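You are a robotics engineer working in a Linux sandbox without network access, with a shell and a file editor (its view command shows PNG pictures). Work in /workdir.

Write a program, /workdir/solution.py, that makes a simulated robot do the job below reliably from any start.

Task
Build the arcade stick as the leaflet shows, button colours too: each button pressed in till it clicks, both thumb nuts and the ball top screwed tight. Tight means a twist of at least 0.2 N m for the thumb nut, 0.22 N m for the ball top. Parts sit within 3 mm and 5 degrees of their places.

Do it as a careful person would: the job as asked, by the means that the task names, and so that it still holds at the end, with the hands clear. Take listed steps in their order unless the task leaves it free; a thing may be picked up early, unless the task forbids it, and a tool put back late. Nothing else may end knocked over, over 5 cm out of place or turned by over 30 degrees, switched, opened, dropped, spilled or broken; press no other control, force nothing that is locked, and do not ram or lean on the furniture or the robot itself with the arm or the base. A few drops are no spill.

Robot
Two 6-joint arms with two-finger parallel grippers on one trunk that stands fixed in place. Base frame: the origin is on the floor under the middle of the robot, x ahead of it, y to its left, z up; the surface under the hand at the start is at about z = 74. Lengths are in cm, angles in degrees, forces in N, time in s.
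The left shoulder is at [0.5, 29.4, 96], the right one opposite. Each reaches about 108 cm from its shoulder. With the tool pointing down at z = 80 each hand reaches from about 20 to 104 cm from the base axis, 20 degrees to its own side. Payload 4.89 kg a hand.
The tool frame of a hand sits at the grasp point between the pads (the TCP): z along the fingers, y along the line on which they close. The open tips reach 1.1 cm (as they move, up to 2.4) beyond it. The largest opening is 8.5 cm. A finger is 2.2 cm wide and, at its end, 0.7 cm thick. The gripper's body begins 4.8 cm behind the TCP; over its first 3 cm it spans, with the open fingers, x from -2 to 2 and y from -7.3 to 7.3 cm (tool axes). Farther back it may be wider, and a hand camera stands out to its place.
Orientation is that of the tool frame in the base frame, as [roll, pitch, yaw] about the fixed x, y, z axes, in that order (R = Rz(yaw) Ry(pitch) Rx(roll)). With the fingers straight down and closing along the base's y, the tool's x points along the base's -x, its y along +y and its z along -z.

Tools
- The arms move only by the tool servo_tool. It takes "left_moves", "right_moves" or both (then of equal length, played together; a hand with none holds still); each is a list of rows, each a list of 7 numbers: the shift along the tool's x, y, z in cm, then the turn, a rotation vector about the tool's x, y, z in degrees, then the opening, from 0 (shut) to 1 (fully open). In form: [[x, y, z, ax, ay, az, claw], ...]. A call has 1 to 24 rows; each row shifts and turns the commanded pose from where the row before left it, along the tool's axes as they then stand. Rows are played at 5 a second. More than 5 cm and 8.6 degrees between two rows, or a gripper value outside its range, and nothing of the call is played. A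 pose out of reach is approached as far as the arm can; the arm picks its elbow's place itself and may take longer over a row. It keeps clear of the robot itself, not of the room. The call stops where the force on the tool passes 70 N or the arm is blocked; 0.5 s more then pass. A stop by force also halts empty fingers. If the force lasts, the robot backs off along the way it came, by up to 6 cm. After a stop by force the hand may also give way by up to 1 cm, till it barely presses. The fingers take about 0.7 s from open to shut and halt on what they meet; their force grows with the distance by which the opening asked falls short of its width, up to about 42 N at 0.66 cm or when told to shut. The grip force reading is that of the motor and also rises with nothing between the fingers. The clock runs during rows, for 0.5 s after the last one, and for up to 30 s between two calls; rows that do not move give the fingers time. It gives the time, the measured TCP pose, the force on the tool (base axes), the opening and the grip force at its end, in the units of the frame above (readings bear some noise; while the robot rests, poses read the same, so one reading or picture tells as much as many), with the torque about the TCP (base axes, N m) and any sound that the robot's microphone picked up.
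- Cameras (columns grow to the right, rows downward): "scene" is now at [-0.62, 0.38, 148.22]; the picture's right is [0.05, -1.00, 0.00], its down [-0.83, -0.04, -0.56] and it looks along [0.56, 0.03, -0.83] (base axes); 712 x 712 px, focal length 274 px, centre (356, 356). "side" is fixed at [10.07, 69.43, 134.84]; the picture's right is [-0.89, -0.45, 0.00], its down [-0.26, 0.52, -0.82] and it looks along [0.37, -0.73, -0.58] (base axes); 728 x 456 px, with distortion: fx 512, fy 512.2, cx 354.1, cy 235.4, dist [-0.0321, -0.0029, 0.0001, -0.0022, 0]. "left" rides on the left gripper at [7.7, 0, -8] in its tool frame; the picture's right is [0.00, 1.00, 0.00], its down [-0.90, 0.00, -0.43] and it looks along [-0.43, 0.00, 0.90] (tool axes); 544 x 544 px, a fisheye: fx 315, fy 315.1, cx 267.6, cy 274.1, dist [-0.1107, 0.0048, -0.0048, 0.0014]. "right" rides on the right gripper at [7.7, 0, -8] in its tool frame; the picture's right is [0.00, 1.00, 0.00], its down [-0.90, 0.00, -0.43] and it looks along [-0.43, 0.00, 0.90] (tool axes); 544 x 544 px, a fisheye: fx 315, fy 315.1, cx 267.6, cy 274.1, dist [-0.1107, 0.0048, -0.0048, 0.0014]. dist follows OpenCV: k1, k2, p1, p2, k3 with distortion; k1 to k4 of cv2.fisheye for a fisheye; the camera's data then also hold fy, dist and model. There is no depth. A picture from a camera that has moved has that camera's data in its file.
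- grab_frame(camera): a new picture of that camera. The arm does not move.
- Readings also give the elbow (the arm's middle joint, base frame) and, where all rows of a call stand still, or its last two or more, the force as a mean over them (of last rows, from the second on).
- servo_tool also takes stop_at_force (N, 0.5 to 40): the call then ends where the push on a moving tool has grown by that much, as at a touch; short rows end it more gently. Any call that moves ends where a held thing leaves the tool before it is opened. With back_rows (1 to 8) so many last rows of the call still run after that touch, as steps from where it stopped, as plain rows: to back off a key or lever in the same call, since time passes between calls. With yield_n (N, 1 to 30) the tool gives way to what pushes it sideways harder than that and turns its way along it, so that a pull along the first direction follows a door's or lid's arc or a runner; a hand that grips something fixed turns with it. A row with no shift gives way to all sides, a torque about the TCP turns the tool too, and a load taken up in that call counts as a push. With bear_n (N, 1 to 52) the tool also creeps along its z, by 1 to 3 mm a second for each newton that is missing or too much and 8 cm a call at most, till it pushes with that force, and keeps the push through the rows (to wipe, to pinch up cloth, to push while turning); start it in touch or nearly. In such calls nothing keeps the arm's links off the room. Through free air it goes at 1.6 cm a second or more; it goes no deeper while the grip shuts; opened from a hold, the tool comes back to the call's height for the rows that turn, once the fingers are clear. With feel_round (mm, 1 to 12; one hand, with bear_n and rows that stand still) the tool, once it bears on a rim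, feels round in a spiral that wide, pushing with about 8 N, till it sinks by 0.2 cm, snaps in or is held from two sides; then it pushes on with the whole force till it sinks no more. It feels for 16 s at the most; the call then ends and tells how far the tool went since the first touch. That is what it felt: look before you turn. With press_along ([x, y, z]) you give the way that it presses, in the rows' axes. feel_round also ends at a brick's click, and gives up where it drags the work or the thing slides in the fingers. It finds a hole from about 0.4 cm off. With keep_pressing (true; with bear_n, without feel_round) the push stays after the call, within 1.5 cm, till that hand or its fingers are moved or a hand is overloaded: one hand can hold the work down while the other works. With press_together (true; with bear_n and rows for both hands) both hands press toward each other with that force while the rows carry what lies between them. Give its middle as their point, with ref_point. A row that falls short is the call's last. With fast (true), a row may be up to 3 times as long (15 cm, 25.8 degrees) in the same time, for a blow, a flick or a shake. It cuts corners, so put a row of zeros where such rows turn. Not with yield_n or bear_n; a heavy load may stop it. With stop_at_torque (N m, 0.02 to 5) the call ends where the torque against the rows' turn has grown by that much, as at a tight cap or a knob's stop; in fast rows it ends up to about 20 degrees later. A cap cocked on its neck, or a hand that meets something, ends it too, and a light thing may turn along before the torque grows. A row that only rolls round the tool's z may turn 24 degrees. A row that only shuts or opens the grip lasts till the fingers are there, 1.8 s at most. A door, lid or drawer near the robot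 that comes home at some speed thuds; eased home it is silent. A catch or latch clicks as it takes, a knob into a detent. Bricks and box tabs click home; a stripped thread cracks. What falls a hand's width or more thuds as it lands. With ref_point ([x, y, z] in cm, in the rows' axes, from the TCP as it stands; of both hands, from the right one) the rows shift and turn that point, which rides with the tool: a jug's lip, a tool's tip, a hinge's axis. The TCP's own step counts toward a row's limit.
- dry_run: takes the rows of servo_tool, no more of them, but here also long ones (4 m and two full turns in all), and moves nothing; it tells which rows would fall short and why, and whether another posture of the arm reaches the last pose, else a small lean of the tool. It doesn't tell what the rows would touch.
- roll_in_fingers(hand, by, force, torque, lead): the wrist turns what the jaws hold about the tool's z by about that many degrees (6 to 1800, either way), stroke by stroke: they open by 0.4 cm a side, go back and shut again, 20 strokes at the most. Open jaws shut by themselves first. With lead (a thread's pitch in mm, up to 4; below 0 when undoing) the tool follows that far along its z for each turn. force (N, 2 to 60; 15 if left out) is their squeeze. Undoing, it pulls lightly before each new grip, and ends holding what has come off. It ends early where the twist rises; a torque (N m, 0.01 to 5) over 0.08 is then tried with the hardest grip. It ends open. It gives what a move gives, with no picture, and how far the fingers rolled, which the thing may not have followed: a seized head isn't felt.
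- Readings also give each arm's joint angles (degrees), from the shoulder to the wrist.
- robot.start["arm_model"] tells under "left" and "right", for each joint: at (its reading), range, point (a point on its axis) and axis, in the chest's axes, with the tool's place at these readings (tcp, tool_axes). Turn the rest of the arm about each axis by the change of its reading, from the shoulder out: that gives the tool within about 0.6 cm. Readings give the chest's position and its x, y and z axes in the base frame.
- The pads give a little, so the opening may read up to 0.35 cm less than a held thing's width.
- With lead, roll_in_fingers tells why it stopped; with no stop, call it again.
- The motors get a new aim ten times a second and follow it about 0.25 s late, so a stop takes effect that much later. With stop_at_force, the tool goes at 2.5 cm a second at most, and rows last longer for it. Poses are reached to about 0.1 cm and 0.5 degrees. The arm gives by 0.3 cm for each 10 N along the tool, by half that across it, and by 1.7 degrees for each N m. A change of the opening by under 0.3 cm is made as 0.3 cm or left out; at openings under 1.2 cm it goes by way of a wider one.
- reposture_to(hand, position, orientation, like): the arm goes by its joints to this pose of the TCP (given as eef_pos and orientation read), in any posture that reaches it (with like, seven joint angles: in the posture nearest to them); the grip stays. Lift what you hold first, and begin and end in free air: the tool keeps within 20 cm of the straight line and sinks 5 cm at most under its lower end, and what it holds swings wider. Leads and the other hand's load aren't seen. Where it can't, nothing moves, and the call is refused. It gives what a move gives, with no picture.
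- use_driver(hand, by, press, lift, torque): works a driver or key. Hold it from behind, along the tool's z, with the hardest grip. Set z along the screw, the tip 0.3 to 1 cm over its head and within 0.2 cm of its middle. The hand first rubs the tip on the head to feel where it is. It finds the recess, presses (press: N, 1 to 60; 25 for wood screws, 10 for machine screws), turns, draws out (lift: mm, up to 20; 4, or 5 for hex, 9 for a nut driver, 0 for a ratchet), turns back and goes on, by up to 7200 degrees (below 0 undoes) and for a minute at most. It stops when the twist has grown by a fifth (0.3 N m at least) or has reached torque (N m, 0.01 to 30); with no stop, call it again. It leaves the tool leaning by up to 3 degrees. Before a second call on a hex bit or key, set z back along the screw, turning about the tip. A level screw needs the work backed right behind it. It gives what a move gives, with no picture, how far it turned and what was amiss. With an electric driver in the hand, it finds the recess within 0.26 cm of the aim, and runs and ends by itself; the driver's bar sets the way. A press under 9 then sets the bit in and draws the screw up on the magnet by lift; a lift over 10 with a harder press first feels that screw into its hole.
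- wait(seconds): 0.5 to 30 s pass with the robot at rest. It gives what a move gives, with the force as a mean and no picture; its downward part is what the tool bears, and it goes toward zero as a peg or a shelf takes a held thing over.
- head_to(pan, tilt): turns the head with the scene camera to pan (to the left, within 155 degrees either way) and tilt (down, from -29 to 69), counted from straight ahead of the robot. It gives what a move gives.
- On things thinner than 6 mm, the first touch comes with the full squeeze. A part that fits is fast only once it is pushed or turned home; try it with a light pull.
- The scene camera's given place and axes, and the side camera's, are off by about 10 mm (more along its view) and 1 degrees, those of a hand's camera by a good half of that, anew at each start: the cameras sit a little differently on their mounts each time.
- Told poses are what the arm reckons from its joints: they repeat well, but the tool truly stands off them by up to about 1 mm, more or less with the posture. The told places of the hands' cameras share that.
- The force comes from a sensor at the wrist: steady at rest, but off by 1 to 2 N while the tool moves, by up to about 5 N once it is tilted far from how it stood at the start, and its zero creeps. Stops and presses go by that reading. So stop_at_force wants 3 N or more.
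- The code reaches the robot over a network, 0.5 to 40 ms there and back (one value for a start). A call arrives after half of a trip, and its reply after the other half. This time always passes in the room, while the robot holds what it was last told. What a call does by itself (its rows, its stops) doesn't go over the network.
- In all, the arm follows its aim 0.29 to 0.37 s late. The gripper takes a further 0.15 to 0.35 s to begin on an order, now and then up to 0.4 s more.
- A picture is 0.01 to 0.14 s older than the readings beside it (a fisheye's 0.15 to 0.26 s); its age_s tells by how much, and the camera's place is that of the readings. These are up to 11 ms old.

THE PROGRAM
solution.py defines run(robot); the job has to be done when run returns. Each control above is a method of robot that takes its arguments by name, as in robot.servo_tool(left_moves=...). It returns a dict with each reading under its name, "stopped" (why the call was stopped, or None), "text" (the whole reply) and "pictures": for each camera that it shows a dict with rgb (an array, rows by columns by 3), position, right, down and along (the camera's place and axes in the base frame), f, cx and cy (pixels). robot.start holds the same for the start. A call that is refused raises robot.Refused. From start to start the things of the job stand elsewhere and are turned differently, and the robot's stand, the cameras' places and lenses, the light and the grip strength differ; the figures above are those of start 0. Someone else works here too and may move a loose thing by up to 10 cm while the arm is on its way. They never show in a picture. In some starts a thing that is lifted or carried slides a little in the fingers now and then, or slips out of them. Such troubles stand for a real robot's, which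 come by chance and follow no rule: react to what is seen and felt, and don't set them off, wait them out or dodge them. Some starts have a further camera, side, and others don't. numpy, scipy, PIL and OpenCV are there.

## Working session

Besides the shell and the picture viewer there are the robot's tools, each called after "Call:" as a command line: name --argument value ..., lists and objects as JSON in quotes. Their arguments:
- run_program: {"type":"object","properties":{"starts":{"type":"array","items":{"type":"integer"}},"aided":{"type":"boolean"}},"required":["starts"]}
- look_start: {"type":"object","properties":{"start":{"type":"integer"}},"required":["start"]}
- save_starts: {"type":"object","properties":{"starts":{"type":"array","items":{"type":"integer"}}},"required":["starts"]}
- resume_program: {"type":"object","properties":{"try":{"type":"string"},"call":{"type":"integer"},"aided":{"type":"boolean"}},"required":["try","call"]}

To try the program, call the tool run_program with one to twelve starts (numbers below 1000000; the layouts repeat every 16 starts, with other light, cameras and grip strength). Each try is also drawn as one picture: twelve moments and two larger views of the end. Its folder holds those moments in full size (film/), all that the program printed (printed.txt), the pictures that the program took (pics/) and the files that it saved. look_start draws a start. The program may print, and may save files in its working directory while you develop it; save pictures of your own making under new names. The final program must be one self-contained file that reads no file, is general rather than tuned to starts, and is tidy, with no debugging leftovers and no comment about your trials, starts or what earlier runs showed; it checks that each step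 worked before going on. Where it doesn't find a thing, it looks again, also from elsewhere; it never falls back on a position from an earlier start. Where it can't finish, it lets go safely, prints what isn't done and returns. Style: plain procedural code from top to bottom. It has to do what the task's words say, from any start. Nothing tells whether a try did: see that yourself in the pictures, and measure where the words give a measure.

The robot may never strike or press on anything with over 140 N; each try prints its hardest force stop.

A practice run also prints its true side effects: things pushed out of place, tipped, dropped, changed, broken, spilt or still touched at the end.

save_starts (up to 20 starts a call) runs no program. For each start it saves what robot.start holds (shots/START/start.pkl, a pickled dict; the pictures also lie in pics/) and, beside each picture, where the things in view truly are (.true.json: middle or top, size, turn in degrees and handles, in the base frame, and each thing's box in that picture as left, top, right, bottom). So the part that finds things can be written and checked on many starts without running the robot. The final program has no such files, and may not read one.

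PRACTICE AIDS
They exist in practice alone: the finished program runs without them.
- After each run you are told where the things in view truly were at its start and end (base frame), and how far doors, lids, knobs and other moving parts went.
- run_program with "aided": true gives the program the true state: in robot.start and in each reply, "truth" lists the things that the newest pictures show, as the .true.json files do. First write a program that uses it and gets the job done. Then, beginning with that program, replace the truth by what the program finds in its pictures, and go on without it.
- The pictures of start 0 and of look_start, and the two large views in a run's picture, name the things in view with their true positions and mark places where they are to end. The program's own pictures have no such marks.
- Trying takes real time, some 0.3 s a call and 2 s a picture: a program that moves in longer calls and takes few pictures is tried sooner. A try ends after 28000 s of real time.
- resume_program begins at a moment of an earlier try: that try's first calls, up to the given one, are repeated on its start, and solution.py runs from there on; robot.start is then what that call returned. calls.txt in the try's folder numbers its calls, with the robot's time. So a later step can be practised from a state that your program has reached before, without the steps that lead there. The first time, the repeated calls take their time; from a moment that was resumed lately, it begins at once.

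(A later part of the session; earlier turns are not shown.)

```bash
cd /workdir; cat src/70_steps.py src/90_run.py src/dev_hooks.py
```

```text
# ---------------------------------------------------------------- the steps of the leaflet

def note_fitted(bench, place, radius, top):
    bench.fitted.append(SimpleNamespace(place=place, radius=radius, top=top))


def get_bearings(arm, bench):
    """Finds the panel and the case, and calibrates the hand's camera on the panel."""
    places = [(52, 26), (52, 4), (52, -8), (68, 16), (38, 16)]
    bench.panel = calibrate(arm, find_in_view(arm, PANEL, places, HIGH, 0))
    arm.tray = bench.panel.pos[2] - PANEL_ON_RAILS
    case = find_in_view(arm, CASE, places[1:] + places[:1], HIGH, 0)
    case = find_in_view(arm, CASE, [case.pos], CRUISE + 7, heading(case.rot[:, 1]))
    bench.case = level_pose(case, arm.tray + CASE_HEIGHT)


def see_case(bench, view):
    covered = [(LEVER_PLACE, 4)]                        # the lever unit hides its frame
    fit = fit_flat([view], CASE, bench.case, [0.3, 0.3, 0.08, 0.2, 0.2, 1], covered=covered)
    if fit.support < 0.45:
        fit = find_flat([view], CASE, bench.case, 11, range(-30, 31, 3), covered)
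    require(fit, "the case is not where it was")
    bench.case = level_pose(fit, fit.pos[2])


def fit_held(view, edges_of, expected, pivot, turns, contrast):
    """The pose of a held part: as expected, slid down in the fingers or swung round the line between
    them, which lies pivot over its frame."""
    fits = [fit_edges([view], edges_of, at_height(expected, expected.pos[2] - slide), [0.05, 0.05, 0.2, *turns],
                      (6, 4, 3, 2, 2), contrast) for slide in (0.3, 0.6, 0.9, 1.2)]
    fits = [fit for fit in fits if expected.pos[2] - fit.pos[2] > 0.2]
    fits.append(fit_edges([view], edges_of, expected, [0.2, 0.2, 0.08, *turns], (9, 6, 4, 3, 2, 2), contrast))
    for angle in (-42, -28, -14, 14, 28, 42):
        turn = rotation(angle * view.tool.rot[:, 1])
        start = pose(expected.pos + pivot * (UP - turn[:, 2]), turn @ expected.rot)
        fits.append(fit_edges([view], edges_of, start, [0.2, 0.2, 0.1, 6, 6, turns[2]], (6, 4, 3, 2, 2), contrast))
    return max(fits, key=lambda fit: fit.support - 0.1 * (tilt_of(fit) > 5))


def see_held_flat(arm, view):
    """Measures how the flat part sits in the fingers."""
    shape, expected = arm.held.shape, compose(view.tool, arm.held)
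    if shape is PANEL:
        fit = find_flat([view], PANEL, expected, 1.5, range(-10, 11, 2))
    else:
        fit = fit_held(view, flat_edges(shape), expected, 0, [1.5, 1.5, 1], 8)
    require(fit and fit.support > 0.5 and tilt_of(fit) < 12, f"the {shape.name} has shifted in the fingers")
    grip = compose(inverse(view.tool), fit)
    arm.held.pos, arm.held.rot = grip.pos, grip.rot


def mount_in_case(arm, bench, shape):
    """Step 2: the lever unit into its frame, or the board onto its pins."""
    place, seat = (LEVER_PLACE, -0.88) if shape is LEVER else (BOARD_PLACE, -3.33)
    fetch_flat(arm, bench, shape, (place[0] - 1.5, -16))
    turn = heading(bench.case.rot.T @ tool_rotation(facing(bench)) @ arm.held.rot[:, 0])

    def seated(lift):
        return compose(bench.case, pose([*place, seat + lift], spin(90 * round(turn / 90) if shape is LEVER else 0)))

    carry(arm, bench, held_over(arm, seated(2.2)))
    for lift in (2.2, 1.4):
        view = look(arm)
        see_case(bench, view)
        see_held_flat(arm, view)
        move(arm, held_over(arm, seated(lift - 0.2)))
    insert(arm, seated(-0.3).pos[2], seated(0.25).pos[2], 8, 2.5)
    press(arm, 10)
    release(arm, arm.held.width + 1.0)
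    move(arm, at_height(arm.aim, arm.tray + CRUISE + 0.5), gap=FULL_GAP)
    view = look(arm)
    see_case(bench, view)
    fit = fit_flat([view], shape, seated(0), [0.3, 0.3, 0.2, 2, 2, 2])
    require(fit.support > 0.6 and np.linalg.norm(fit.pos - seated(0).pos) < 0.3, f"the {shape.name} is not seated")
    if shape is LEVER:
        bench.shaft = seen_from(bench.case, fit.pos)[:2]
        note_fitted(bench, LEVER_PLACE, 0.7, 3.7)


def mount_panel(arm, bench):
    """Step 3. The fingers go into two of its holes and pinch what lies between them."""
    grips = [pose([2, y, 1.15], tool_rotation(turn)) for y in (0.7, -3.2) for turn in (100.4, -79.6)]
    panel = find_fallen(arm, bench, PANEL)

    def seated(lift):
        return pose(bench.case.pos + (PANEL_THICKNESS + lift) * UP, bench.case.rot)

    def drawback(grip):
        tools = [compose(frame, grip) for frame in (panel or bench.panel, bench.case)]
        turn = max(abs(yaw_and_lean(arm, tool)[0] - natural_yaw(arm, tool.pos)) for tool in tools)
        return room(bench.snags, tools[0], 7.0) < 0, abs(grip.pos[1]), turn

    grip = min(grips, key=drawback)
    if not panel or level_distance(panel.pos, bench.case.pos) > 20:
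        travel(arm, compose(seated(6), grip), arm.tray + CRUISE, gap=FULL_GAP)
        see_case(bench, look(arm))
    if not panel:
        tool = compose(bench.panel, grip)
        places = [tool.pos] + [point_of(bench.case, x, y) for x, y in LEFT_PLACES]
        panel = bench.panel = find_in_view(arm, PANEL, places, CRUISE, heading(-tool.rot[:, 0]))
    grasp(arm, bench, PANEL, panel, grip_option(compose(panel, grip), 4.85), 7.0, 2.2)
    arm.held.home = held_over(arm, bench.panel)
    move(arm, at_height(arm.aim, arm.aim.pos[2] + 3), step=1.5)
    see_held_flat(arm, look(arm))
    carry(arm, bench, held_over(arm, seated(5)))
    for lift in (2.4, 1.9):
        see_held_flat(arm, look(arm))
        move(arm, held_over(arm, seated(lift)), step=1.5)
    insert(arm, seated(-0.3).pos[2], seated(0.25).pos[2], 8, 2)
    press(arm, 8)
    see_held_flat(arm, look(arm))
    panel = compose(tool_pose(arm), arm.held)
    require(abs(panel.pos[2] - seated(0).pos[2]) < 0.25 and tilt_of(panel) < 1.2, "the top panel is not down on the case")
    release(arm, 6.8)
    bench.panel, bench.closed = level_pose(panel, panel.pos[2]), True


def take_over(arm, bench):
    """The second arm calibrates its camera on the closed case and surveys the loose parts."""
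    travel(arm, pose(bench.panel.pos + 14 * UP, tool_rotation(facing(bench))), arm.tray + HIGH, gap=FULL_GAP)
    panel = calibrate(arm, bench.panel)
    require(tilt_of(panel) < 1.2, "the top panel is not level")
    arm.tray = panel.pos[2] - PANEL_THICKNESS - CASE_HEIGHT
    set_panel(bench, panel)
    survey(arm, bench, SURVEYS[0])


def set_panel(bench, fit):
    bench.panel = level_pose(fit, fit.pos[2])
    bench.case = level_pose(fit, fit.pos[2] - PANEL_THICKNESS)


def see_panel(arm, bench, views):
    covered = [(thing.place, thing.radius + 0.1) for thing in bench.fitted]
    start = level_pose(bench.panel, arm.tray + CASE_HEIGHT + PANEL_THICKNESS)
    fit = fit_flat(views, PANEL, start, [0.3, 0.3, 0.08, 0.2, 0.2, 1], covered=covered)
    if fit.support < 0.5:
        fit = find_flat(views, PANEL, start, 11, range(-30, 31, 3), covered)
    require(fit, "the case is not where it was")
    set_panel(bench, fit)


def see_on_panel(arm, bench, shape, place, height):
    """Looks at an upright part that should have its middle this high over a place of the panel."""
    views = look_closely(arm, bench, point_of(bench.panel, *place))
    see_panel(arm, bench, views)
    fit = fit_edges(views, round_edges(shape), pose(point_of(bench.panel, *place, height), np.eye(3)),
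                    [0.2, 0.2, 0.02 if shape is SHAFT else 0.2, 0, 0, 0], (5, 4, 3, 2, 2), 6)
    fit.pos = seen_from(bench.panel, fit.pos)
    return fit


def line_up(arm, bench, place, height):
    """Brings the held round part exactly over a place of the panel, its middle at this height.
    One picture shows both, so the errors of the arm and of the camera cancel."""
    held, rot = arm.held, tool_rotation(facing(bench), arm.held.pitch)
    carry(arm, bench, pose(point_of(bench.panel, *place, height + 0.8) - rot @ held.pos, rot))
    view = look(arm)
    see_panel(arm, bench, [view])
    expected = pose(compose(view.tool, held).pos, np.eye(3))
    fit = fit_held(view, round_edges(held.shape), expected, held.shape.waist, [4, 4, 0], 5)
    if fit.support > 0.42:
        held.pos = seen_from(view.tool, fit.pos)
        if tilt_of(fit) > (6 if fit.support > 0.5 else 12) and held.shape is not BALL:
            held.rot = view.tool.rot.T @ fit.rot
            set_home_upright(arm, bench)
            require(False, f"the {held.shape.name} sits askew in the fingers")
    move(arm, pose(point_of(bench.panel, *place, height) - arm.aim.rot @ held.pos, arm.aim.rot))


def screw_on(arm, bench, shape, colour, place, caught, home, torque):
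    """Sets a threaded part on its stud and turns it tight. caught and home are the heights of its
    middle over the panel when it sits on the stud's tip and when it is screwed down."""
    fetch_round(arm, bench, shape, colour)
    line_up(arm, bench, place, caught + 0.9)
    level = bench.panel.pos[2]
    insert(arm, level + caught - 0.4, level + caught + 0.2, 6, 2)
    press(arm, 6)
    note_let_go(arm)
    for _ in range(5):
        arm.reply = arm.robot.roll_in_fingers(hand=arm.side, by=1800, force=15, torque=torque, lead=1.0)
        arm.aim = tool_pose(arm)
        arm.claw = reading(arm, "finger_gap") / FULL_GAP
        if "stopped:" in arm.reply["text"]:
            break
    tight = "torque asked for" in arm.reply["text"]
    release(arm, 2 * shape.radius + 1.2)
    require(tight, f"the {shape.name} did not get tight")
    move(arm, pose(arm.aim.pos, tool_rotation(facing(bench))))
    top = point_of(bench.panel, *place, home + shape.profile[-1, 0])
    off = touch_height(arm, top, 1.0) - top[2]
    move(arm, at_height(arm.aim, arm.aim.pos[2] + 3))
    require(abs(off) < 0.25, f"the {shape.name} is not screwed home")
    note_fitted(bench, place, shape.radius, home + shape.profile[-1, 0])


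def press_button(arm, bench, place, forces=(14, 28, 40)):
    """Presses on the button in this hole till it clicks. Returns whether there is one, down on the panel."""
    top = point_of(bench.panel, *place, BUTTON_TOP)
    above = pose(top + (tip_reach(0) + 3.2) * UP, tool_rotation(facing(bench)))
    travel(arm, above, above.pos[2])
    off = touch_height(arm, top, 3.0) - top[2]
    for force in forces if -0.3 < off < 1.0 else ():
        off = press(arm, force) - tip_reach(0) - top[2]
        if "snap" in arm.reply["text"] or "click" in arm.reply["text"]:
            break
    move(arm, at_height(arm.aim, above.pos[2]))
    return abs(off) < 0.2


def press_all_buttons(arm, bench):
    """Makes sure that the work on its neighbours has loosened no button."""
    for button in bench.fitted:
        if any(button.place == place for _, place in BUTTONS):
            require(press_button(arm, bench, button.place, [28]), "a button has come out")
    arm.popped = False


def mount_button(arm, bench, colour, place):
    """Steps 5 to 7: starts the button in its hole, lets it drop and presses it till it clicks."""
    shape = BIG_BUTTON if HOLE_RADIUS[colour] > 1.3 else SMALL_BUTTON
    left_on_panel = arm.hint is not None and over_case(bench, arm.hint)
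    if not (left_on_panel and press_button(arm, bench, place)):
        fetch_round(arm, bench, shape, colour)
        line_up(arm, bench, place, shape.half + 0.9)
        insert(arm, bench.panel.pos[2] + shape.half - 0.6, bench.panel.pos[2] + shape.half - 0.4, 3, 3, touch=8)
        note_let_go(arm)
        set_gap(arm, 2 * shape.radius + 0.8)
        require(press_button(arm, bench, place), "the button did not click in")
    if arm.popped:
        press_all_buttons(arm, bench)
    note_fitted(bench, place, shape.radius, BUTTON_TOP)


def mount_sleeve(arm, bench):
    """Step 8."""
    shaft = see_on_panel(arm, bench, SHAFT, bench.shaft, 1.85)
    if shaft.support > SHAFT.least:
        bench.shaft = shaft.pos[:2]
    fetch_round(arm, bench, SLEEVE, "black")
    line_up(arm, bench, bench.shaft, 5.7)
    level = bench.panel.pos[2]
    insert(arm, level + 1.1, level + 3.0, 6, 2)
    release(arm, 2.6)
    sleeve = see_on_panel(arm, bench, SLEEVE, bench.shaft, 1.1)
    require(sleeve.support > 0.35 and abs(sleeve.pos[2] - 1.1) < 0.3, "the sleeve is not down on the shaft")


def mount_washer(arm, bench):
    """Step 9."""
    sleeve = see_on_panel(arm, bench, SLEEVE, bench.shaft, 1.1)
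    place = sleeve.pos[:2] if sleeve.support > 0.35 else bench.shaft
    fetch_round(arm, bench, WASHER, "black")
    line_up(arm, bench, place, 4.3)
    level = bench.panel.pos[2]
    insert(arm, level + 0.65, level + 1.8, 4, 1.5)
    release(arm, 4.9)
    washer = see_on_panel(arm, bench, WASHER, place, 0.1)
    require(washer.support > 0.45 and washer.pos[2] < 0.35, "the washer is not down on the panel")
    note_fitted(bench, LEVER_PLACE, WASHER.radius, 0.2)


def park(arm, bench):
    place = point_of(bench.case, -46 if arm.side == "left" else 30, -8, HIGH - CASE_HEIGHT)
    travel(arm, pose(place, tool_rotation(facing(bench))), place[2], gap=FULL_GAP)


def recover(arm, bench):
    """Puts back what the hand holds, as a last resort right below, and lifts the open hand."""
    for attempt in range(4):
        try:
            if arm.held and attempt < 2:
                put_down(arm, bench)
                return
            if arm.held:
                feel_down(arm, arm.tray + 1.5, 4, 0.4)
            if arm.held or arm.aim.pos[2] < arm.tray + CRUISE - 0.5:
                release(arm, min(FULL_GAP, max(arm.claw * FULL_GAP, reading(arm, "finger_gap") + 0.7)))
            return
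        except (RuntimeError, arm.robot.Refused) as trouble:
            print(f"While clearing the hand: {trouble}")


def run(robot):
    left, right, bench = new_arm(robot, "left"), new_arm(robot, "right"), new_bench()
    steps = [("find the case and the top panel", left, get_bearings, ()),
             ("lever unit", left, mount_in_case, (LEVER,)),
             ("encoder board", left, mount_in_case, (BOARD,)),
             ("top panel", left, mount_panel, ()),
             ("clear the way", left, park, ()),
             ("find the small parts", right, take_over, ())]
    steps += [("thumb nut", right, screw_on, (NUT, "yellow", stud, 1.3, 0.7, 0.28)) for stud in STUDS]
    steps += [(f"{colour} button", right, mount_button, (colour, place)) for colour, place in BUTTONS]
    steps += [("check the buttons", right, press_all_buttons, ()),
              ("shaft sleeve", right, mount_sleeve, ()),
              ("dust washer", right, mount_washer, ()),
              ("ball top", right, lambda arm, _: screw_on(arm, bench, BALL, "red", bench.shaft, 5.0, 4.3, 0.3), ()),
              ("clear the way", right, park, ())]
    for number, (name, arm, step, details) in enumerate(steps):
        arm.hint = None
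        for _ in range(6):
            try:
                step(arm, bench, *details)
                break
            except (RuntimeError, robot.Refused) as trouble:
                print(f"{name}: {trouble}")
                recover(arm, bench)
        else:
            print("Not done:", ", ".join(later[0] for later in steps[number:]))
            return
    print("The arcade stick is built.")


# ================================================================ development hooks
import json as _json, sys as _sys, time as _time, pickle as _pickle
cv2.setNumThreads(1)
_STD=('eef_pos','orientation','contact_force','torque','finger_gap','finger_force','joint angles','elbow','chest','head pan','joints allow','mean force')
_LOG=[]; _N={'call':0,'pic':0,'t':0,'truth':{}, 't0':_time.time()}
def dlog(*a):
    if not _LOG: _LOG.append(open('log.txt','a'))
    _print(*a,file=_LOG[0],flush=True)
def fp(p):
    if p is None: return 'None'
    s='%s rv%s'%(np.round(p.pos,2).tolist(),np.round(rotation_vector(p.rot),1).tolist())
    if hasattr(p,'support'): s+=' sup %.2f n%d'%(p.support,p.count)
    return s
def _stack():
    f=_sys._getframe(2);n=[]
    while f and f.f_code.co_name!='run':
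        if f.f_code.co_name not in('play','<listcomp>','<genexpr>','wrapped','inner'): n.append(f.f_code.co_name)
        f=f.f_back
    return '<'.join(n[:3])
class _Proxy:
    def __init__(s,robot): s._r=robot; s.start=robot.start; s.Refused=robot.Refused; _truth(robot.start)
    def __getattr__(s,name):
        fn=getattr(s._r,name)
        def wrapped(**k):
            _N['call']+=1
            try: r=fn(**k)
            except Exception as e:
                dlog('#%d'%_N['call'],name,'RAISED',repr(e)[:300]); raise
            _N['last']=r
            if name=='dry_run': ('short' in r['text'] or _N['call']<4) and dlog('#%d'%_N['call'],'dry',_stack(),r['text'][:130].replace('\n',' | ')); return r
            if name!='grab_frame':
                h=k.get('hand') or ('left' if 'left_moves' in k else 'right')
                extra=[l for l in r['text'].split('\n') if l.strip() and not l.startswith('t:') and not any(x in l.split(':')[0] for x in _STD)]
                ex=' | '.join(extra).replace('the force on the tool changed by as much as was asked; the commanded pose now lies on the row\'s line, as far along as the tool got','TOUCH')
                o={a:b for a,b in k.items() if not a.endswith('_moves') and a!='hand'}
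                _N['t']=r['t']
                dlog('#%d %.0f/%.0f %s %s'%(_N['call'],r['t'],_time.time()-_N['t0'],h[0].upper(),_stack()),o or '',r[h+'_eef_pos'],r[h+'_orientation'],'F',r[h+'_contact_force'],'Tz',r[h+'_torque'][2],'g',r[h+'_finger_gap'],r[h+'_finger_force'],ex)
            _truth(r)
            return r
        return wrapped
def _truth(r):
    new=[]
    for t in r.get('truth') or []:
        key=(t['name'],tuple(t['centre']),t['yaw'],t['tilt'])
        if key not in _N['truth']: _N['truth'][key]=1; new.append('%s %s y%.0f t%.0f'%(t['name'].replace(' arcade button',''),t['centre'],t['yaw'],t['tilt']))
    if new: dlog('      TRUTH','; '.join(new))
_look=look
def look(arm):
    v=_look(arm); _N['pic']+=1; v.id=_N['pic']
    d=dict(vars(v)); d['rgb']=None; d['mount']=arm.mount; d['side']=arm.side; d['tray']=arm.tray; d['truth']=_N['last'].get('truth'); d['where']=_stack()
    d={k:(vars(x) if isinstance(x,SimpleNamespace) else x) for k,x in d.items()}
    _pickle.dump(d,open('views.pk','ab'))
    dlog('#%d'%_N['call'],'    pic',v.id,d['where'])
    return v
def _logged(name,fmt,skip=()):
    fn=globals()[name]
    def inner(*a,**k):
        caller=_sys._getframe(1).f_code.co_name
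        t=_time.process_time(); r=fn(*a,**k)
        if caller not in skip: dlog('        =',name,'<'+caller,fmt(r,a),'%.1fs'%(_time.process_time()-t))
        return r
    globals()[name]=inner
_logged('recognise',lambda r,a:'want %s near %s: '%(a[3],np.round(a[1][:2],1))+('None' if r is None else '%s %s %s tilt %.0f'%(r.colour,r.shape.name,fp(r),tilt_of(r))))
_logged('find_flat',lambda r,a:a[1].name+' '+fp(r),('<listcomp>','find_fallen'))
_logged('find_fallen',lambda r,a:a[2].name+' '+fp(r))
_logged('fit_flat',lambda r,a:a[1].name+' '+fp(r)+' d%s'%np.round(r.pos-a[2].pos,2).tolist(),('<listcomp>','find_flat'))
_logged('fit_edges',lambda r,a:fp(r)+' d%s'%np.round(r.pos-a[2].pos,2).tolist(),('<listcomp>','fit_flat','fit_round','fit_held'))
_logged('fit_held',lambda r,a:fp(r)+' d%s'%np.round(r.pos-a[2].pos,2).tolist())
_logged('calibrate',lambda r,a:fp(r)+' mount %s'%np.round(a[0].mount,2).tolist())
_logged('choose_grip',lambda r,a:fp(r[0])+' gap %.1f room %.2f cost %.1f'%(r[1],room(obstacles(a[0],a[1]),*r),r[0].cost))
_logged('find_leaflet',lambda r,a:seen_from(a[1].case,r[[0,-1]]).round(1).tolist())
_logged('find_hole',lambda r,a:r)
_logged('work_spot',lambda r,a:r)
_logged('touch_height',lambda r,a:'%.2f off %.2f'%(r,r-a[1][2]))
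_logged('insert',lambda r,a:'%.2f goal %.2f enough %.2f'%(r,a[1],a[2]))
def _snapped(name):
    fn=globals()[name]
    def inner(arm,bench,*a):
        _pickle.dump(dict(call=_N['call'],step=name,bench=bench,arm={k:v for k,v in vars(arm).items() if k not in('robot','reply')}),open('states.pk','ab'))
        dlog('#%d'%_N['call'],'STEP',name,[getattr(x,'name',x) for x in a[:3]])
        return fn(arm,bench,*a)
    globals()[name]=inner
for _n in('mount_in_case','mount_panel','take_over','screw_on','mount_button','mount_sleeve','mount_washer'): _snapped(_n)
_print=print
def print(*a):
    dlog('!!!!',*a); _print('[#%d]'%_N['call'],*a)
_run=run
def run(robot):
    try: _run(_Proxy(robot))
    except Exception as e:
        import traceback; dlog(traceback.format_exc()); print('CRASH',repr(e)[:200])
    print('cpu %.0f s, real %.0f s'%(_time.process_time(),_time.time()-_N['t0']))
```

```bash
cd /workdir; cat lg.sh; NO=XX ./lg.sh 026 125 685 712 420
```

```text
#!/bin/sh
# lg.sh RUN START FROM TO [width]: log between two call numbers, compacted
awk -v a=$3 -v b=$4 '/^#/{n=substr($1,2)+0} n>=a&&n<=b' runs/$1_start$2/log.txt | grep -v "${NO:-TRUTH}" | sed -e 's/  */ /g' -e 's/, /,/g' -e "s/{'stop_at_force': \([0-9]*\)}/s\1/" -e 's/stopped in row \([0-9]*\) ([a-z]* hand): TOUCH/TOUCH\1/' -e 's/ Tz -\?0\.0[0-1]\? / /' -e 's/ 0\.[0-9]s$//' -e 's/\[-\?1\(80\.0\|79\.[5-9]\),-\?0\.[0-5],\(-\?[0-9]*\)\.[0-9]\]/y\2/' -e 's/F \[-\?[01]\.[0-9],-\?[01]\.[0-9],-\?[01]\.[0-9]\] //' -e 's/^\(#[0-9]*\) \([0-9]*\)\/[0-9]* /\1 \2 /' | cut -c1-${5:-260}
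#685 1349 R move<travel<find_hole [24.18,3.06,84.6] [-180.0,21.9,-84.7] Tz -0.06 g 8.53 0.0 
#686 pic 107 find_hole<settle<find_round
#688 1353 R move<travel<find_hole [27.69,6.59,84.58] [179.9,22.1,-4.9] Tz -0.08 g 8.53 0.0 
#689 pic 108 find_hole<settle<find_round
 = find_hole <settle None
 = choose_grip <fetch_round [23.8,6.92,77.83] rv[90.0,-155.9,-0.0] gap 4.9 room 6.57 cost 0.0
#692 1358 R move<travel<grasp [23.83,6.92,85.63] y-119 Tz -0.02 g 4.92 0.1 
#693 1362 R feel_down<grasp<fetch_round s5 [23.8,6.91,77.77] y-119 g 4.92 0.0 
#694 1364 R set_gap<grasp<fetch_round [23.8,6.92,77.76] y-119 g 3.35 29.0 
 TRUTH ball top [23.8,6.9,76.3] y-14 t1
#695 1368 R move<travel<carry [45.45,17.59,87.85] y179 Tz -0.03 g 3.35 29.2 
 TRUTH ball top [45.4,17.6,86.4] y-74 t1
#696 pic 109 line_up<screw_on<<lambda>
 = fit_flat <see_panel top panel [46.13,9.98,79.71] rv[0.0,-0.0,-90.6] sup 0.80 n74 d[0.04,0.01,-0.01]
 = fit_held <line_up [45.48,17.57,86.37] rv[-0.3,41.8,-0.2] sup 0.89 n17 d[0.02,-0.02,-0.03]
#697 1369 R move<line_up<screw_on [45.59,17.47,87.07] y179 Tz -0.02 g 3.35 28.7 
 TRUTH ball top [45.5,17.4,85.6] y-74 t1
#698 1371 R feel_down<insert<screw_on s3 [45.58,17.43,86.55] y179 Tz -0.02 g 3.35 28.3 TOUCH6
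 TRUTH ball top [45.5,17.4,85.1] y-74 t1
#699 1372 R press<insert<screw_on {'bear_n': 6,'press_along': [-0.0011172163734951394,-0.0011169604517183276,0.9999987521126834]} [45.58,17.44,86.54] y179 F [-1.1,-1.2,7.3] g 3.35 28.8 
 TRUTH ball top [45.5,17.5,85.1] y-74 t1
#700 1389 R press<insert<screw_on {'bear_n': 6,'press_along': [-0.0011172163734951394,-0.0011169604517183276,0.9999987521126834],'feel_round': 2} [45.55,17.41,86.16] [178.3,0.2,-179.9] F [0.7,1.7,5.4] Tz -0.03 g 3.35 28.6 the right tool went since the first touch: [-0.03,-0.04,-0.39]
 TRUTH shaft sleeve [45.5,17.5,80.8] y79 t0; dust washer [45.5,17.5,79.8] y-102 t0; ball top [45.5,17.5,84.7] y-74 t0
 = insert <screw_on 84.68 goal 84.31 enough 84.91
#701 1390 R press<screw_on<<lambda> {'bear_n': 6,'press_along': [-0.0011172163734951394,-0.0011169604517183276,0.9999987521126834]} [45.52,17.41,86.16] [178.4,0.2,179.7] F [2.7,2.8,4.5] g 3.35 29.2 
 TRUTH shaft sleeve [45.4,17.5,80.8] y79 t0; ball top [45.5,17.5,84.7] y-75 t0
#702 1460 R screw_on<<lambda> {'by': 1800,'force': 15,'torque': 0.3,'lead': 1.0} [45.61,17.38,86.46] [-179.7,-1.3,69.8] Tz -0.02 g 4.95 0.0 fingers rolled: 1010.0 | strokes: 7
 TRUTH lever unit [45.5,17.5,79.3] y179 t0; shaft sleeve [45.5,17.5,80.8] y77 t0; ball top [45.5,17.5,84.4] y-3 t0
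#703 1525 R screw_on<<lambda> {'by': 1800,'force': 15,'torque': 0.3,'lead': 1.0} [45.53,17.31,86.7] y70 g 5.12 0.2 fingers rolled: 900.0 | strokes: 6
 TRUTH shaft sleeve [45.5,17.5,80.8] y78 t0; ball top [45.5,17.5,84.2] y-180 t0
#704 1578 R screw_on<<lambda> {'by': 1800,'force': 15,'torque': 0.3,'lead': 1.0} [45.54,17.44,88.1] [179.4,0.4,167.8] g 0.0 23.3 fingers rolled: 484.0 | strokes: 4 | stopped: the grip shut on nothing
 TRUTH shaft sleeve [45.6,17.6,80.8] y78 t0; dust washer [45.6,17.6,79.8] y-101 t0; ball top [45.5,17.6,84.0] y38 t0
#705 1580 R set_gap<release<screw_on [45.54,17.44,88.1] [179.4,0.4,167.9] g 4.72 0.1 
 TRUTH ball top [45.5,17.5,84.0] y38 t0
#706 1581 R move<release<screw_on [45.54,17.42,92.1] [179.4,0.4,167.8] g 4.72 0.1 
!!!! ball top: the ball top did not get tight
#706 STEP screw_on ['ball top','red',array([-7.51419928,-0.61607544])]
#708 1583 R move<travel<look_closely [45.51,17.45,88.16] y-169 g 8.53 0.1 
#709 pic 110 look_closely<find_round<fetch_round
#710 1585 R move<travel<look_closely [45.6,17.43,88.09] y-99 Tz 0.03 g 8.53 0.1 
#711 pic 111 look_closely<find_round<fetch_round
 = recognise <find_round want red near [45.6 17.4]: None 2.7s
```

```bash
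cd /workdir; grep -h "roll_in\|screw_on" runs/026_start12[0-4]/log.txt | grep "by'" | cut -c1-420 | head -30
```

```text
#171 292/398 R screw_on {'by': 1800, 'force': 15, 'torque': 0.28, 'lead': 1.0} [39.68, 20.82, 82.97] [179.6, -0.6, 79.6] F [-0.4, 0.9, 0.3] Tz -0.01 g 3.84 0.0 fingers rolled: 1000.0 | strokes: 7
#172 356/510 R screw_on {'by': 1800, 'force': 15, 'torque': 0.28, 'lead': 1.0} [39.68, 20.79, 82.7] [179.7, -0.1, 79.7] F [0.4, 0.8, 0.1] Tz 0.01 g 3.84 0.1 fingers rolled: 900.0 | strokes: 6
#173 394/580 R screw_on {'by': 1800, 'force': 15, 'torque': 0.28, 'lead': 1.0} [39.68, 20.83, 82.6] [179.9, 0.5, -176.4] F [0.0, 0.6, -0.3] Tz 0.01 g 3.8 0.2 fingers rolled: 282.0 | strokes: 4 | stopped: the twist at the wrist rose to the torque asked for
#197 496/710 R screw_on {'by': 1800, 'force': 15, 'torque': 0.28, 'lead': 1.0} [52.15, -0.77, 83.01] [179.6, -0.1, 59.5] F [0.0, 0.5, 0.5] Tz 0.01 g 3.84 0.0 fingers rolled: 1020.0 | strokes: 7
#198 561/813 R screw_on {'by': 1800, 'force': 15, 'torque': 0.28, 'lead': 1.0} [52.26, -0.78, 82.89] [-179.7, 0.1, 59.6] F [0.0, -0.1, -0.4] Tz -0.01 g 3.8 0.1 fingers rolled: 900.0 | strokes: 6
#199 599/880 R screw_on {'by': 1800, 'force': 15, 'torque': 0.28, 'lead': 1.0} [52.24, -0.8, 82.87] [179.9, 0.1, -160.9] F [0.0, 0.3, -0.7] Tz -0.01 g 3.76 0.0 fingers rolled: 251.0 | strokes: 4 | stopped: the twist at the wrist rose to the torque asked for
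#716 1489/2149 R screw_on<<lambda> {'by': 1800, 'force': 15, 'torque': 0.3, 'lead': 1.0} [45.47, 17.55, 86.21] [-179.8, 0.4, 79.3] F [0.7, 0.6, -0.6] Tz -0.02 g 4.92 0.0 fingers rolled: 1000.0 | strokes: 7
#717 1556/2272 R screw_on<<lambda> {'by': 1800, 'force': 15, 'torque': 0.3, 'lead': 1.0} [45.6, 17.6, 86.18] [-179.8, -0.3, 79.5] F [0.1, 0.8, -0.2] Tz -0.02 g 4.92 0.0 fingers rolled: 900.0 | strokes: 6
#718 1607/2371 R screw_on<<lambda> {'by': 1800, 'force': 15, 'torque': 0.3, 'lead': 1.0} [45.58, 17.52, 86.08] [179.4, 0.0, 165.9] F [0.6, 0.0, -0.7] Tz -0.02 g 5.04 0.1 fingers rolled: 492.0 | strokes: 5 | stopped: the twist at the wrist rose to the torque asked for
#153 287/409 R screw_on {'by': 1800, 'force': 15, 'torque': 0.28, 'lead': 1.0} [44.51, 15.81, 82.7] [179.8, 0.6, 70.3] F [0.0, -0.9, -0.7] Tz 0.0 g 3.8 0.1 fingers rolled: 1010.0 | strokes: 7
#154 349/518 R screw_on {'by': 1800, 'force': 15, 'torque': 0.28, 'lead': 1.0} [44.55, 15.72, 82.49] [-179.5, 0.5, 70.2] F [0.4, -0.6, -0.8] Tz -0.01 g 3.8 0.0 fingers rolled: 900.0 | strokes: 6
#155 387/590 R screw_on {'by': 1800, 'force': 15, 'torque': 0.28, 'lead': 1.0} [44.51, 15.79, 82.48] [-180.0, -0.8, -172.9] F [-0.2, -0.4, -0.9] Tz -0.01 g 3.8 0.0 fingers rolled: 275.0 | strokes: 4 | stopped: the twist at the wrist rose to the torque asked for
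#181 493/727 R screw_on {'by': 1800, 'force': 15, 'torque': 0.28, 'lead': 1.0} [57.11, -5.77, 82.67] [180.0, 0.2, 50.6] F [-0.1, -0.9, -0.6] Tz -0.01 g 3.92 0.1 fingers rolled: 1030.0 | strokes: 7
#182 556/817 R screw_on {'by': 1800, 'force': 15, 'torque': 0.28, 'lead': 1.0} [57.15, -5.8, 82.48] [-179.5, 0.8, 50.3] F [-0.2, -0.5, -0.9] Tz -0.01 g 3.92 0.1 fingers rolled: 900.0 | strokes: 6
#183 593/879 R screw_on {'by': 1800, 'force': 15, 'torque': 0.28, 'lead': 1.0} [57.22, -5.77, 82.4] [-179.5, -0.3, 171.5] F [-0.5, -0.6, -0.6] Tz -0.01 g 3.92 0.0 fingers rolled: 274.0 | strokes: 4 | stopped: the twist at the wrist rose to the torque asked for
#634 1360/1900 R screw_on<<lambda> {'by': 1800, 'force': 15, 'torque': 0.3, 'lead': 1.0} [50.34, 12.53, 86.0] [179.9, 0.8, 70.3] F [-0.3, -0.5, -0.1] Tz 0.0 g 5.12 0.1 fingers rolled: 1010.0 | strokes: 7
#635 1427/2015 R screw_on<<lambda> {'by': 1800, 'force': 15, 'torque': 0.3, 'lead': 1.0} [50.36, 12.57, 85.84] [-179.8, 0.5, 70.1] F [-0.3, -0.6, -0.1] Tz -0.01 g 5.12 0.1 fingers rolled: 900.0 | strokes: 6
#636 1476/2118 R screw_on<<lambda> {'by': 1800, 'force': 15, 'torque': 0.3, 'lead': 1.0} [50.34, 12.57, 85.94] [-179.1, -0.2, 166.7] F [-0.3, -1.0, 0.1] Tz -0.01 g 5.16 0.0 fingers rolled: 485.0 | strokes: 5 | stopped: the twist at the wrist rose to the torque asked for
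#172 304/391 R screw_on {'by': 1800, 'force': 15, 'torque': 0.28, 'lead': 1.0} [39.65, 20.74, 83.09] [179.5, -0.8, 80.4] F [0.3, 0.4, 0.0] Tz 0.0 g 3.89 0.1 fingers rolled: 1000.0 | strokes: 7
#173 370/487 R screw_on {'by': 1800, 'force': 15, 'torque': 0.28, 'lead': 1.0} [39.65, 20.77, 82.81] [179.4, -0.4, 81.1] F [0.3, -0.1, -0.3] Tz 0.01 g 3.89 0.0 fingers rolled: 900.0 | strokes: 6
#174 407/554 R screw_on {'by': 1800, 'force': 15, 'torque': 0.28, 'lead': 1.0} [39.61, 20.78, 82.74] [-179.8, 0.6, -159.9] F [0.4, 0.0, -0.5] Tz 0.0 g 3.92 0.1 fingers rolled: 281.0 | strokes: 4 | stopped: the twist at the wrist rose to the torque asked for
#259 566/760 R screw_on {'by': 1800, 'force': 15, 'torque': 0.28, 'lead': 1.0} [52.16, -0.89, 82.97] [179.5, 0.2, 59.8] F [0.6, 0.2, -0.3] Tz 0.0 g 3.89 0.0 fingers rolled: 1020.0 | strokes: 7
#260 632/853 R screw_on {'by': 1800, 'force': 15, 'torque': 0.28, 'lead': 1.0} [52.2, -0.88, 82.8] [-179.8, 0.4, 60.2] F [-0.2, 0.1, -0.6] Tz 0.01 g 3.89 0.0 fingers rolled: 900.0 | strokes: 6
#261 671/914 R screw_on {'by': 1800, 'force': 15, 'torque': 0.28, 'lead': 1.0} [52.19, -0.84, 82.76] [-179.9, -0.1, 169.2] F [0.3, 0.4, -0.3] Tz 0.0 g 3.89 0.0 fingers rolled: 276.0 | strokes: 4 | stopped: the twist at the wrist rose to the torque asked for
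#928 1597/2306 R screw_on<<lambda> {'by': 1800, 'force': 15, 'torque': 0.3, 'lead': 1.0} [45.43, 17.53, 86.08] [179.7, -0.1, 79.3] F [0.7, 0.9, -0.2] Tz 0.0 g 5.08 0.1 fingers rolled: 1000.0 | strokes: 7
#929 1666/2420 R screw_on<<lambda> {'by': 1800, 'force': 15, 'torque': 0.3, 'lead': 1.0} [45.39, 17.46, 85.93] [179.9, -0.2, 79.6] F [0.5, 0.7, -0.5] Tz 0.01 g 5.08 0.0 fingers rolled: 900.0 | strokes: 6
#930 1717/2519 R screw_on<<lambda> {'by': 1800, 'force': 15, 'torque': 0.3, 'lead': 1.0} [45.41, 17.49, 85.89] [-179.6, 0.8, 165.0] F [0.7, 0.9, -0.8] Tz 0.02 g 5.08 0.1 fingers rolled: 492.0 | strokes: 5 | stopped: the twist at the wrist rose to the torque asked for
#148 258/356 R screw_on {'by': 1800, 'force': 15, 'torque': 0.28, 'lead': 1.0} [49.69, 20.78, 82.92] [-179.1, 0.0, 70.4] F [0.0, -0.3, 0.1] Tz 0.01 g 3.78 0.1 fingers rolled: 1010.0 | strokes: 7
#149 321/455 R screw_on {'by': 1800, 'force': 15, 'torque': 0.28, 'lead': 1.0} [49.69, 20.79, 82.78] [-179.6, -0.2, 70.5] F [-0.3, 0.2, -1.2] Tz 0.01 g 3.78 0.1 fingers rolled: 900.0 | strokes: 6
#150 359/526 R screw_on {'by': 1800, 'force': 15, 'torque': 0.28, 'lead': 1.0} [49.66, 20.8, 82.71] [179.6, -0.5, -177.2] F [0.2, -0.1, -1.0] Tz 0.01 g 3.78 0.1 fingers rolled: 304.0 | strokes: 4 | stopped: the twist at the wrist rose to the torque asked for
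```

```bash
cd /workdir; NO=XX ./lg.sh 026 122 270 330 330
```

```text
#271 684 R move<travel<look_closely [21.3,3.89,86.52] y-159 Tz 0.02 g 8.53 0.1 
#272 pic 52 look_closely<find_round<fetch_round
#273 687 R move<travel<look_closely [21.34,3.97,86.59] y-89 Tz 0.02 g 8.53 0.0 
#274 pic 53 look_closely<find_round<fetch_round
 = recognise <find_round want white near [21.4 3.9]: white small button [21.06,4.03,75.19] rv[-124.1,5.1,126.3] sup 0.62 n111 tilt 89 2.3s
 = choose_grip <stand_up [20.1,4.1,77.03] rv[5.7,149.9,-1.5] gap 4.2 room 1.54 cost 0.0
#276 694 R move<travel<grasp [20.12,4.12,85.63] [179.9,30.1,175.8] Tz -0.09 g 4.21 0.2 
#277 698 R feel_down<grasp<stand_up s5 [20.06,4.14,77.29] [179.9,30.1,175.9] Tz -0.1 g 4.21 0.0 
#278 700 R set_gap<grasp<stand_up [20.08,4.15,77.28] [179.9,30.1,175.5] Tz -0.08 g 2.75 44.2 
#279 dry reaches<work_spot<stand_up right hand would fall short: row 7 (row 7: the arm would meet the other arm; short by 5.4 cm and 0.0 degrees; no clear posture rea
#280 dry reaches<work_spot<stand_up right hand would fall short: row 7 (row 7: the arm would meet the other arm; short by 4.1 cm and 0.0 degrees; no clear posture rea
#281 dry reaches<work_spot<stand_up right hand would fall short: row 7 (row 7: the arm would meet the other arm; short by 2.8 cm and 0.0 degrees; no clear posture rea
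#282 dry reaches<work_spot<stand_up right hand would fall short: row 7 (row 7: the arm would meet the other arm; short by 1.2 cm and 0.0 degrees; no clear posture rea
#283 dry reaches<work_spot<stand_up right hand would fall short: row 5,6,7 (row 5: the arm would meet the other arm; short by 0.1 cm and 3.0 degrees; no clear postu
#284 dry reaches<work_spot<stand_up right hand would fall short: row 2,3,4,5 (row 2: the arm would meet the other arm; short by 5.0 cm and 19.0 degrees; another po
#285 dry reaches<work_spot<stand_up right hand would fall short: row 6,7 (row 6: joint 3 at its end (1 is at the shoulder); short by 0.4 cm and 8.0 degrees; no clear
#286 dry reaches<work_spot<stand_up right hand would fall short: row 6,7 (row 6: joint 3 at its end (1 is at the shoulder); short by 0.2 cm and 3.0 degrees; no clear
#287 dry reaches<work_spot<stand_up right hand would fall short: row 7 (row 7: the arm would meet the other arm; short by 0.4 cm and 0.0 degrees; no clear posture rea
 = work_spot <stand_up (array([30.03544746,18.1840048 ,74.61709938]),np.float64(89.53539237184366)) 2.3s
#289 706 R move<travel<carry [23.57,9.79,83.69] [-151.1,5.6,-149.7] F [0.7,2.7,-1.3] Tz -0.18 g 2.75 43.9 right hand out of reach,approached as far as the arm can: row 12 (row 12: the arm would meet the other arm; short by 1.0 cm and 7.0 degrees)
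#290 707 R move<travel<carry [23.91,9.84,83.57] [-151.2,5.6,-149.7] F [0.4,2.9,-1.4] Tz -0.17 g 2.75 44.1 right hand out of reach,approached as far as the arm can: row 1 (row 1: the arm would meet the other arm; short by 2.2 cm and 0.0 degrees)
#291 708 R move<travel<carry [23.9,9.84,83.56] [-151.2,5.6,-149.7] F [0.5,3.0,-1.4] Tz -0.18 g 2.75 43.7 right hand out of reach,approached as far as the arm can: row 1 (row 1: the arm would meet the other arm; short by 1.0 cm and 6.0 degrees)
!!!! white button: the hand did not get to its place
#292 709 R move<travel<carry [23.9,9.84,83.57] [-151.2,5.6,-149.7] F [0.1,2.9,-1.5] Tz -0.16 g 2.75 44.0 right hand out of reach,approached as far as the arm can: row 1 (row 1: the arm would meet the other arm; short by 0.9 cm and 6.0 degrees)
#293 710 R move<travel<carry [23.9,9.84,83.57] [-151.2,5.6,-149.7] F [0.1,3.0,-1.3] Tz -0.15 g 2.75 43.9 right hand out of reach,approached as far as the arm can: row 1 (row 1: the arm would meet the other arm; short by 1.0 cm and 6.0 degrees)
!!!! While clearing the hand: the hand did not get to its place
#294 711 R move<travel<carry [23.9,9.84,83.57] [-151.2,5.6,-149.7] F [0.4,2.8,-1.4] Tz -0.18 g 2.75 44.1 right hand out of reach,approached as far as the arm can: row 1 (row 1: the arm would meet the other arm; short by 0.9 cm and 6.0 degrees)
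#295 712 R move<travel<carry [23.9,9.84,83.57] [-151.2,5.6,-149.7] F [0.3,3.1,-1.3] Tz -0.18 g 2.75 44.2 right hand out of reach,approached as far as the arm can: row 1 (row 1: the arm would meet the other arm; short by 1.0 cm and 6.0 degrees)
!!!! While clearing the hand: the hand did not get to its place
#296 713 R feel_down<recover s4 [23.9,9.84,83.57] [-151.2,5.6,-149.7] F [0.2,3.0,-1.4] Tz -0.17 g 2.75 44.2 right hand out of reach,approached as far as the arm can: row 1 (row 1: the arm would meet the other arm; short by 0.3 cm and 0.0 degrees)
#297 715 R set_gap<release<recover [23.89,9.82,83.51] [-151.2,5.6,-149.7] F [0.2,3.0,-1.2] Tz -0.18 g 3.43 0.1 
#298 716 R move<release<recover [23.89,9.83,83.8] [-151.2,5.6,-149.7] F [0.7,2.5,-1.4] Tz -0.19 g 3.43 0.1 right hand out of reach,approached as far as the arm can: row 1 (row 1: the arm would meet the other arm; short by 3.2 cm and 0.0 degrees)
#299 716 R move<release<recover [23.9,9.85,83.91] [-151.2,5.6,-149.7] F [0.2,2.8,-1.6] Tz -0.16 g 3.43 0.1 right hand out of reach,approached as far as the arm can: row 1 (row 1: the arm would meet the other arm; short by 2.4 cm and 0.0 degrees)
!!!! While clearing the hand: the hand did not get to its place
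#300 718 R set_gap<release<recover [23.9,9.86,83.91] [-151.2,5.6,-149.7] F [0.4,2.8,-1.4] Tz -0.18 g 4.13 0.0 
#301 719 R move<release<recover [23.9,9.86,83.91] [-151.2,5.6,-149.7] F [0.3,2.8,-1.5] Tz -0.17 g 4.13 0.0 right hand out of reach,approached as far as the arm can: row 1 (row 1: the arm would meet the other arm; short by 3.7 cm and 0.0 degrees)
#302 720 R move<release<recover [23.9,9.86,83.91] [-151.2,5.6,-149.7] F [0.4,2.7,-1.5] Tz -0.17 g 4.13 0.0 right hand out of reach,approached as far as the arm can: row 1 (row 1: the arm would meet the other arm; short by 3.7 cm and 0.0 degrees)
!!!! While clearing the hand: the hand did not get to its place
#302 STEP mount_button ['white',(-3.0,5.7)]
#304 721 R move<travel<look_closely [23.9,9.86,83.91] [-151.2,5.6,-149.7] F [0.5,2.7,-1.6] Tz -0.18 g 8.53 0.0 right hand out of reach,approached as far as the arm can: row 1 (row 1: the arm would meet the other arm; short by 2.4 cm and 0.0 degrees)
#305 723 R move<travel<look_closely [24.43,9.02,86.67] y-158 g 8.53 0.1 
#306 pic 54 look_closely<find_round<fetch_round
#307 726 R move<travel<look_closely [24.49,8.95,86.51] y-89 g 8.53 0.0 
#308 pic 55 look_closely<find_round<fetch_round
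 = recognise <find_round want white near [24.5 9. ]: None 2.7s
#310 731 R move<travel<look_closely [34.74,-5.15,86.65] y-109 g 8.53 0.1 
#311 pic 56 look_closely<find_round<fetch_round
#312 734 R move<travel<look_closely [34.76,-5.02,86.53] y-179 g 8.53 0.1 
#313 pic 57 look_closely<find_round<fetch_round
 = recognise <find_round want white near [34.7 -5. ]: white small button [34.4,-5.14,75.85] rv[-0.0,-0.0,0.0] sup 0.70 n120 tilt 0 2.4s
 = choose_grip <fetch_round [34.4,-5.14,78.32] rv[61.6,-169.1,-0.0] gap 4.2 room 0.80 cost 0.0 1.7s
#316 740 R move<travel<grasp [34.4,-5.14,85.64] y-140 Tz 0.02 g 4.21 0.1 
#317 744 R feel_down<grasp<fetch_round s5 [34.39,-5.16,78.25] y-140 Tz 0.02 g 4.21 0.1 
#318 745 R set_gap<grasp<fetch_round [34.39,-5.16,78.25] y-140 Tz 0.02 g 2.75 44.2 
#319 749 R move<travel<carry [51.63,12.98,85.03] y179 Tz 0.03 g 2.75 43.9 
#320 pic 58 line_up<mount_button
 = fit_flat <see_panel top panel [45.89,9.98,79.71] rv[0.1,0.0,-90.7] sup 0.89 n313 d[-0.08,-0.07,0.01]
 = fit_held <line_up [51.66,13.04,82.68] rv[-0.1,-1.5,0.0] sup 0.62 n52 d[0.01,0.05,0.0]
#321 750 R move<line_up<mount_button [51.66,12.83,84.3] y179 Tz 0.02 g 2.75 43.5 
#322 753 R feel_down<insert<mount_button s8 [51.67,12.83,82.76] y179 Tz 0.02 g 2.75 44.6 
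 = insert <mount_button 80.41 goal 80.41 enough 80.61
#323 754 R set_gap<mount_button [51.67,12.83,82.76] y179 Tz 0.02 g 3.59 0.0 
#324 756 R move<travel<press_button [51.59,12.91,86.06] y179 g 3.59 0.1 
#325 757 R move<touch_height<press_button [51.58,12.91,86.06] y179 g 0.0 33.1 
#326 758 R set_gap<touch_height<press_button [51.59,12.91,86.06] y179 g 0.0 33.2 
#327 759 R move<touch_height<press_button [51.69,12.93,85.99] y179 g 0.0 33.1 
#328 764 R feel_down<touch_height<press_button s3 [51.7,12.92,83.07] y179 Tz 0.02 g 0.0 33.8 TOUCH18
 = touch_height <press_button 80.65 off 0.15
#329 765 R press<press_button<mount_button {'bear_n': 14,'press_along': [0.0011162310426751745,0.0022340393847552127,0.9999968815432813]} [51.7,12.97,82.94] y179 F [-2.9,-2.2,13.0] Tz 0.02 g 0.0 34.1 heard: snap
#330 766 R move<press_button<mount_button [51.72,12.91,85.98] y179 g 0.0 33.7 
#330 STEP mount_button ['black',(0.5,5.7)]
```

```bash
cd /workdir; NO=XX ./lg.sh 026 122 430 530 250 | grep -v "dry reaches<choose_grip" | head -90; grep -c "dry reaches<choose_grip" runs/026_start122/log.txt; grep "dry reaches<choose_grip" runs/026_start122/log.txt | cut -d' ' -f4- | sed -e 's/[0-9.]* cm and [0-9.]* deg.*//' | sort | uniq -c | sort -rn | head
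```

```text
!!!! white button: the part is out of reach
#505 STEP mount_button ['white',(4.0,5.7)]
#507 881 R move<travel<look_closely [46.56,-21.41,86.59] y-134 g 8.48 0.1 
#508 pic 81 look_closely<find_round<fetch_round
#509 883 R move<travel<look_closely [46.45,-21.41,86.61] y154 g 8.48 0.0 
#510 pic 82 look_closely<find_round<fetch_round
 = recognise <find_round want white near [ 46.5 -21.5]: green small button [46.75,-21.17,76.16] rv[-0.0,-0.0,0.0] sup 0.42 n72 tilt 0 2.0s
#512 887 R move<travel<look_closely [40.5,-14.69,86.59] y165 g 8.48 0.0 
#513 pic 83 look_closely<find_round<fetch_round
#514 890 R move<travel<look_closely [40.49,-14.69,86.58] y-124 g 8.48 0.1 
#515 pic 84 look_closely<find_round<fetch_round
 = recognise <find_round want white near [ 40.4 -14.7]: red small button [40.77,-14.62,75.72] rv[0.0,-0.0,0.0] sup 0.32 n55 tilt 0 2.2s
#517 895 R move<travel<look_closely [69.1,-37.97,86.66] y-153 Tz 0.02 g 8.48 0.0 
#518 pic 85 look_closely<find_round<fetch_round
#519 898 R move<travel<look_closely [69.11,-37.94,86.59] y136 Tz 0.02 g 8.48 0.1 
#520 pic 86 look_closely<find_round<fetch_round
 = recognise <find_round want white near [ 69.1 -38. ]: None 2.1s
#522 905 R move<travel<survey [33.18,24.19,93.31] y179 g 8.48 0.0 
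#523 pic 87 survey<find_round<fetch_round
#525 907 R move<travel<survey [32.81,5.13,93.32] y179 g 8.48 0.0 
#526 pic 88 survey<find_round<fetch_round
#528 909 R move<travel<survey [32.64,-15.86,93.34] y179 Tz 0.02 g 8.48 0.1 
#529 pic 89 survey<find_round<fetch_round
114
     32 right hand would fall short: row 1, 2, 3 (row 1: the arm would meet the other arm; short by 
     28 right hand would fall short: row 1, 2 (row 1: the arm would meet the other arm; short by 
     14 right hand would fall short: row 1, 2, 3, 4 (row 1: the arm would meet the other arm; short by 
      8 right hand would fall short: row 4 (row 4: the arm would meet the robot's body; short by 
      8 right hand would fall short: row 2 (row 2: the arm would meet the robot's body; short by 
      6 right hand would fall short: row 2, 3, 4 (row 2: the arm would meet the other arm; short by 
      4 right hand would fall short: row 3, 4, 5 (row 3: the arm would meet the other arm; short by 
      4 right hand would fall short: row 3, 4 (row 3: the arm would meet the other arm; short by 
      4 right hand would fall short: row 1, 2, 3, 4, 5 (row 1: the arm would meet the other arm; short by 
      2 right hand would fall short: row 4, 5 (row 4: the arm would meet the other arm; short by 
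```

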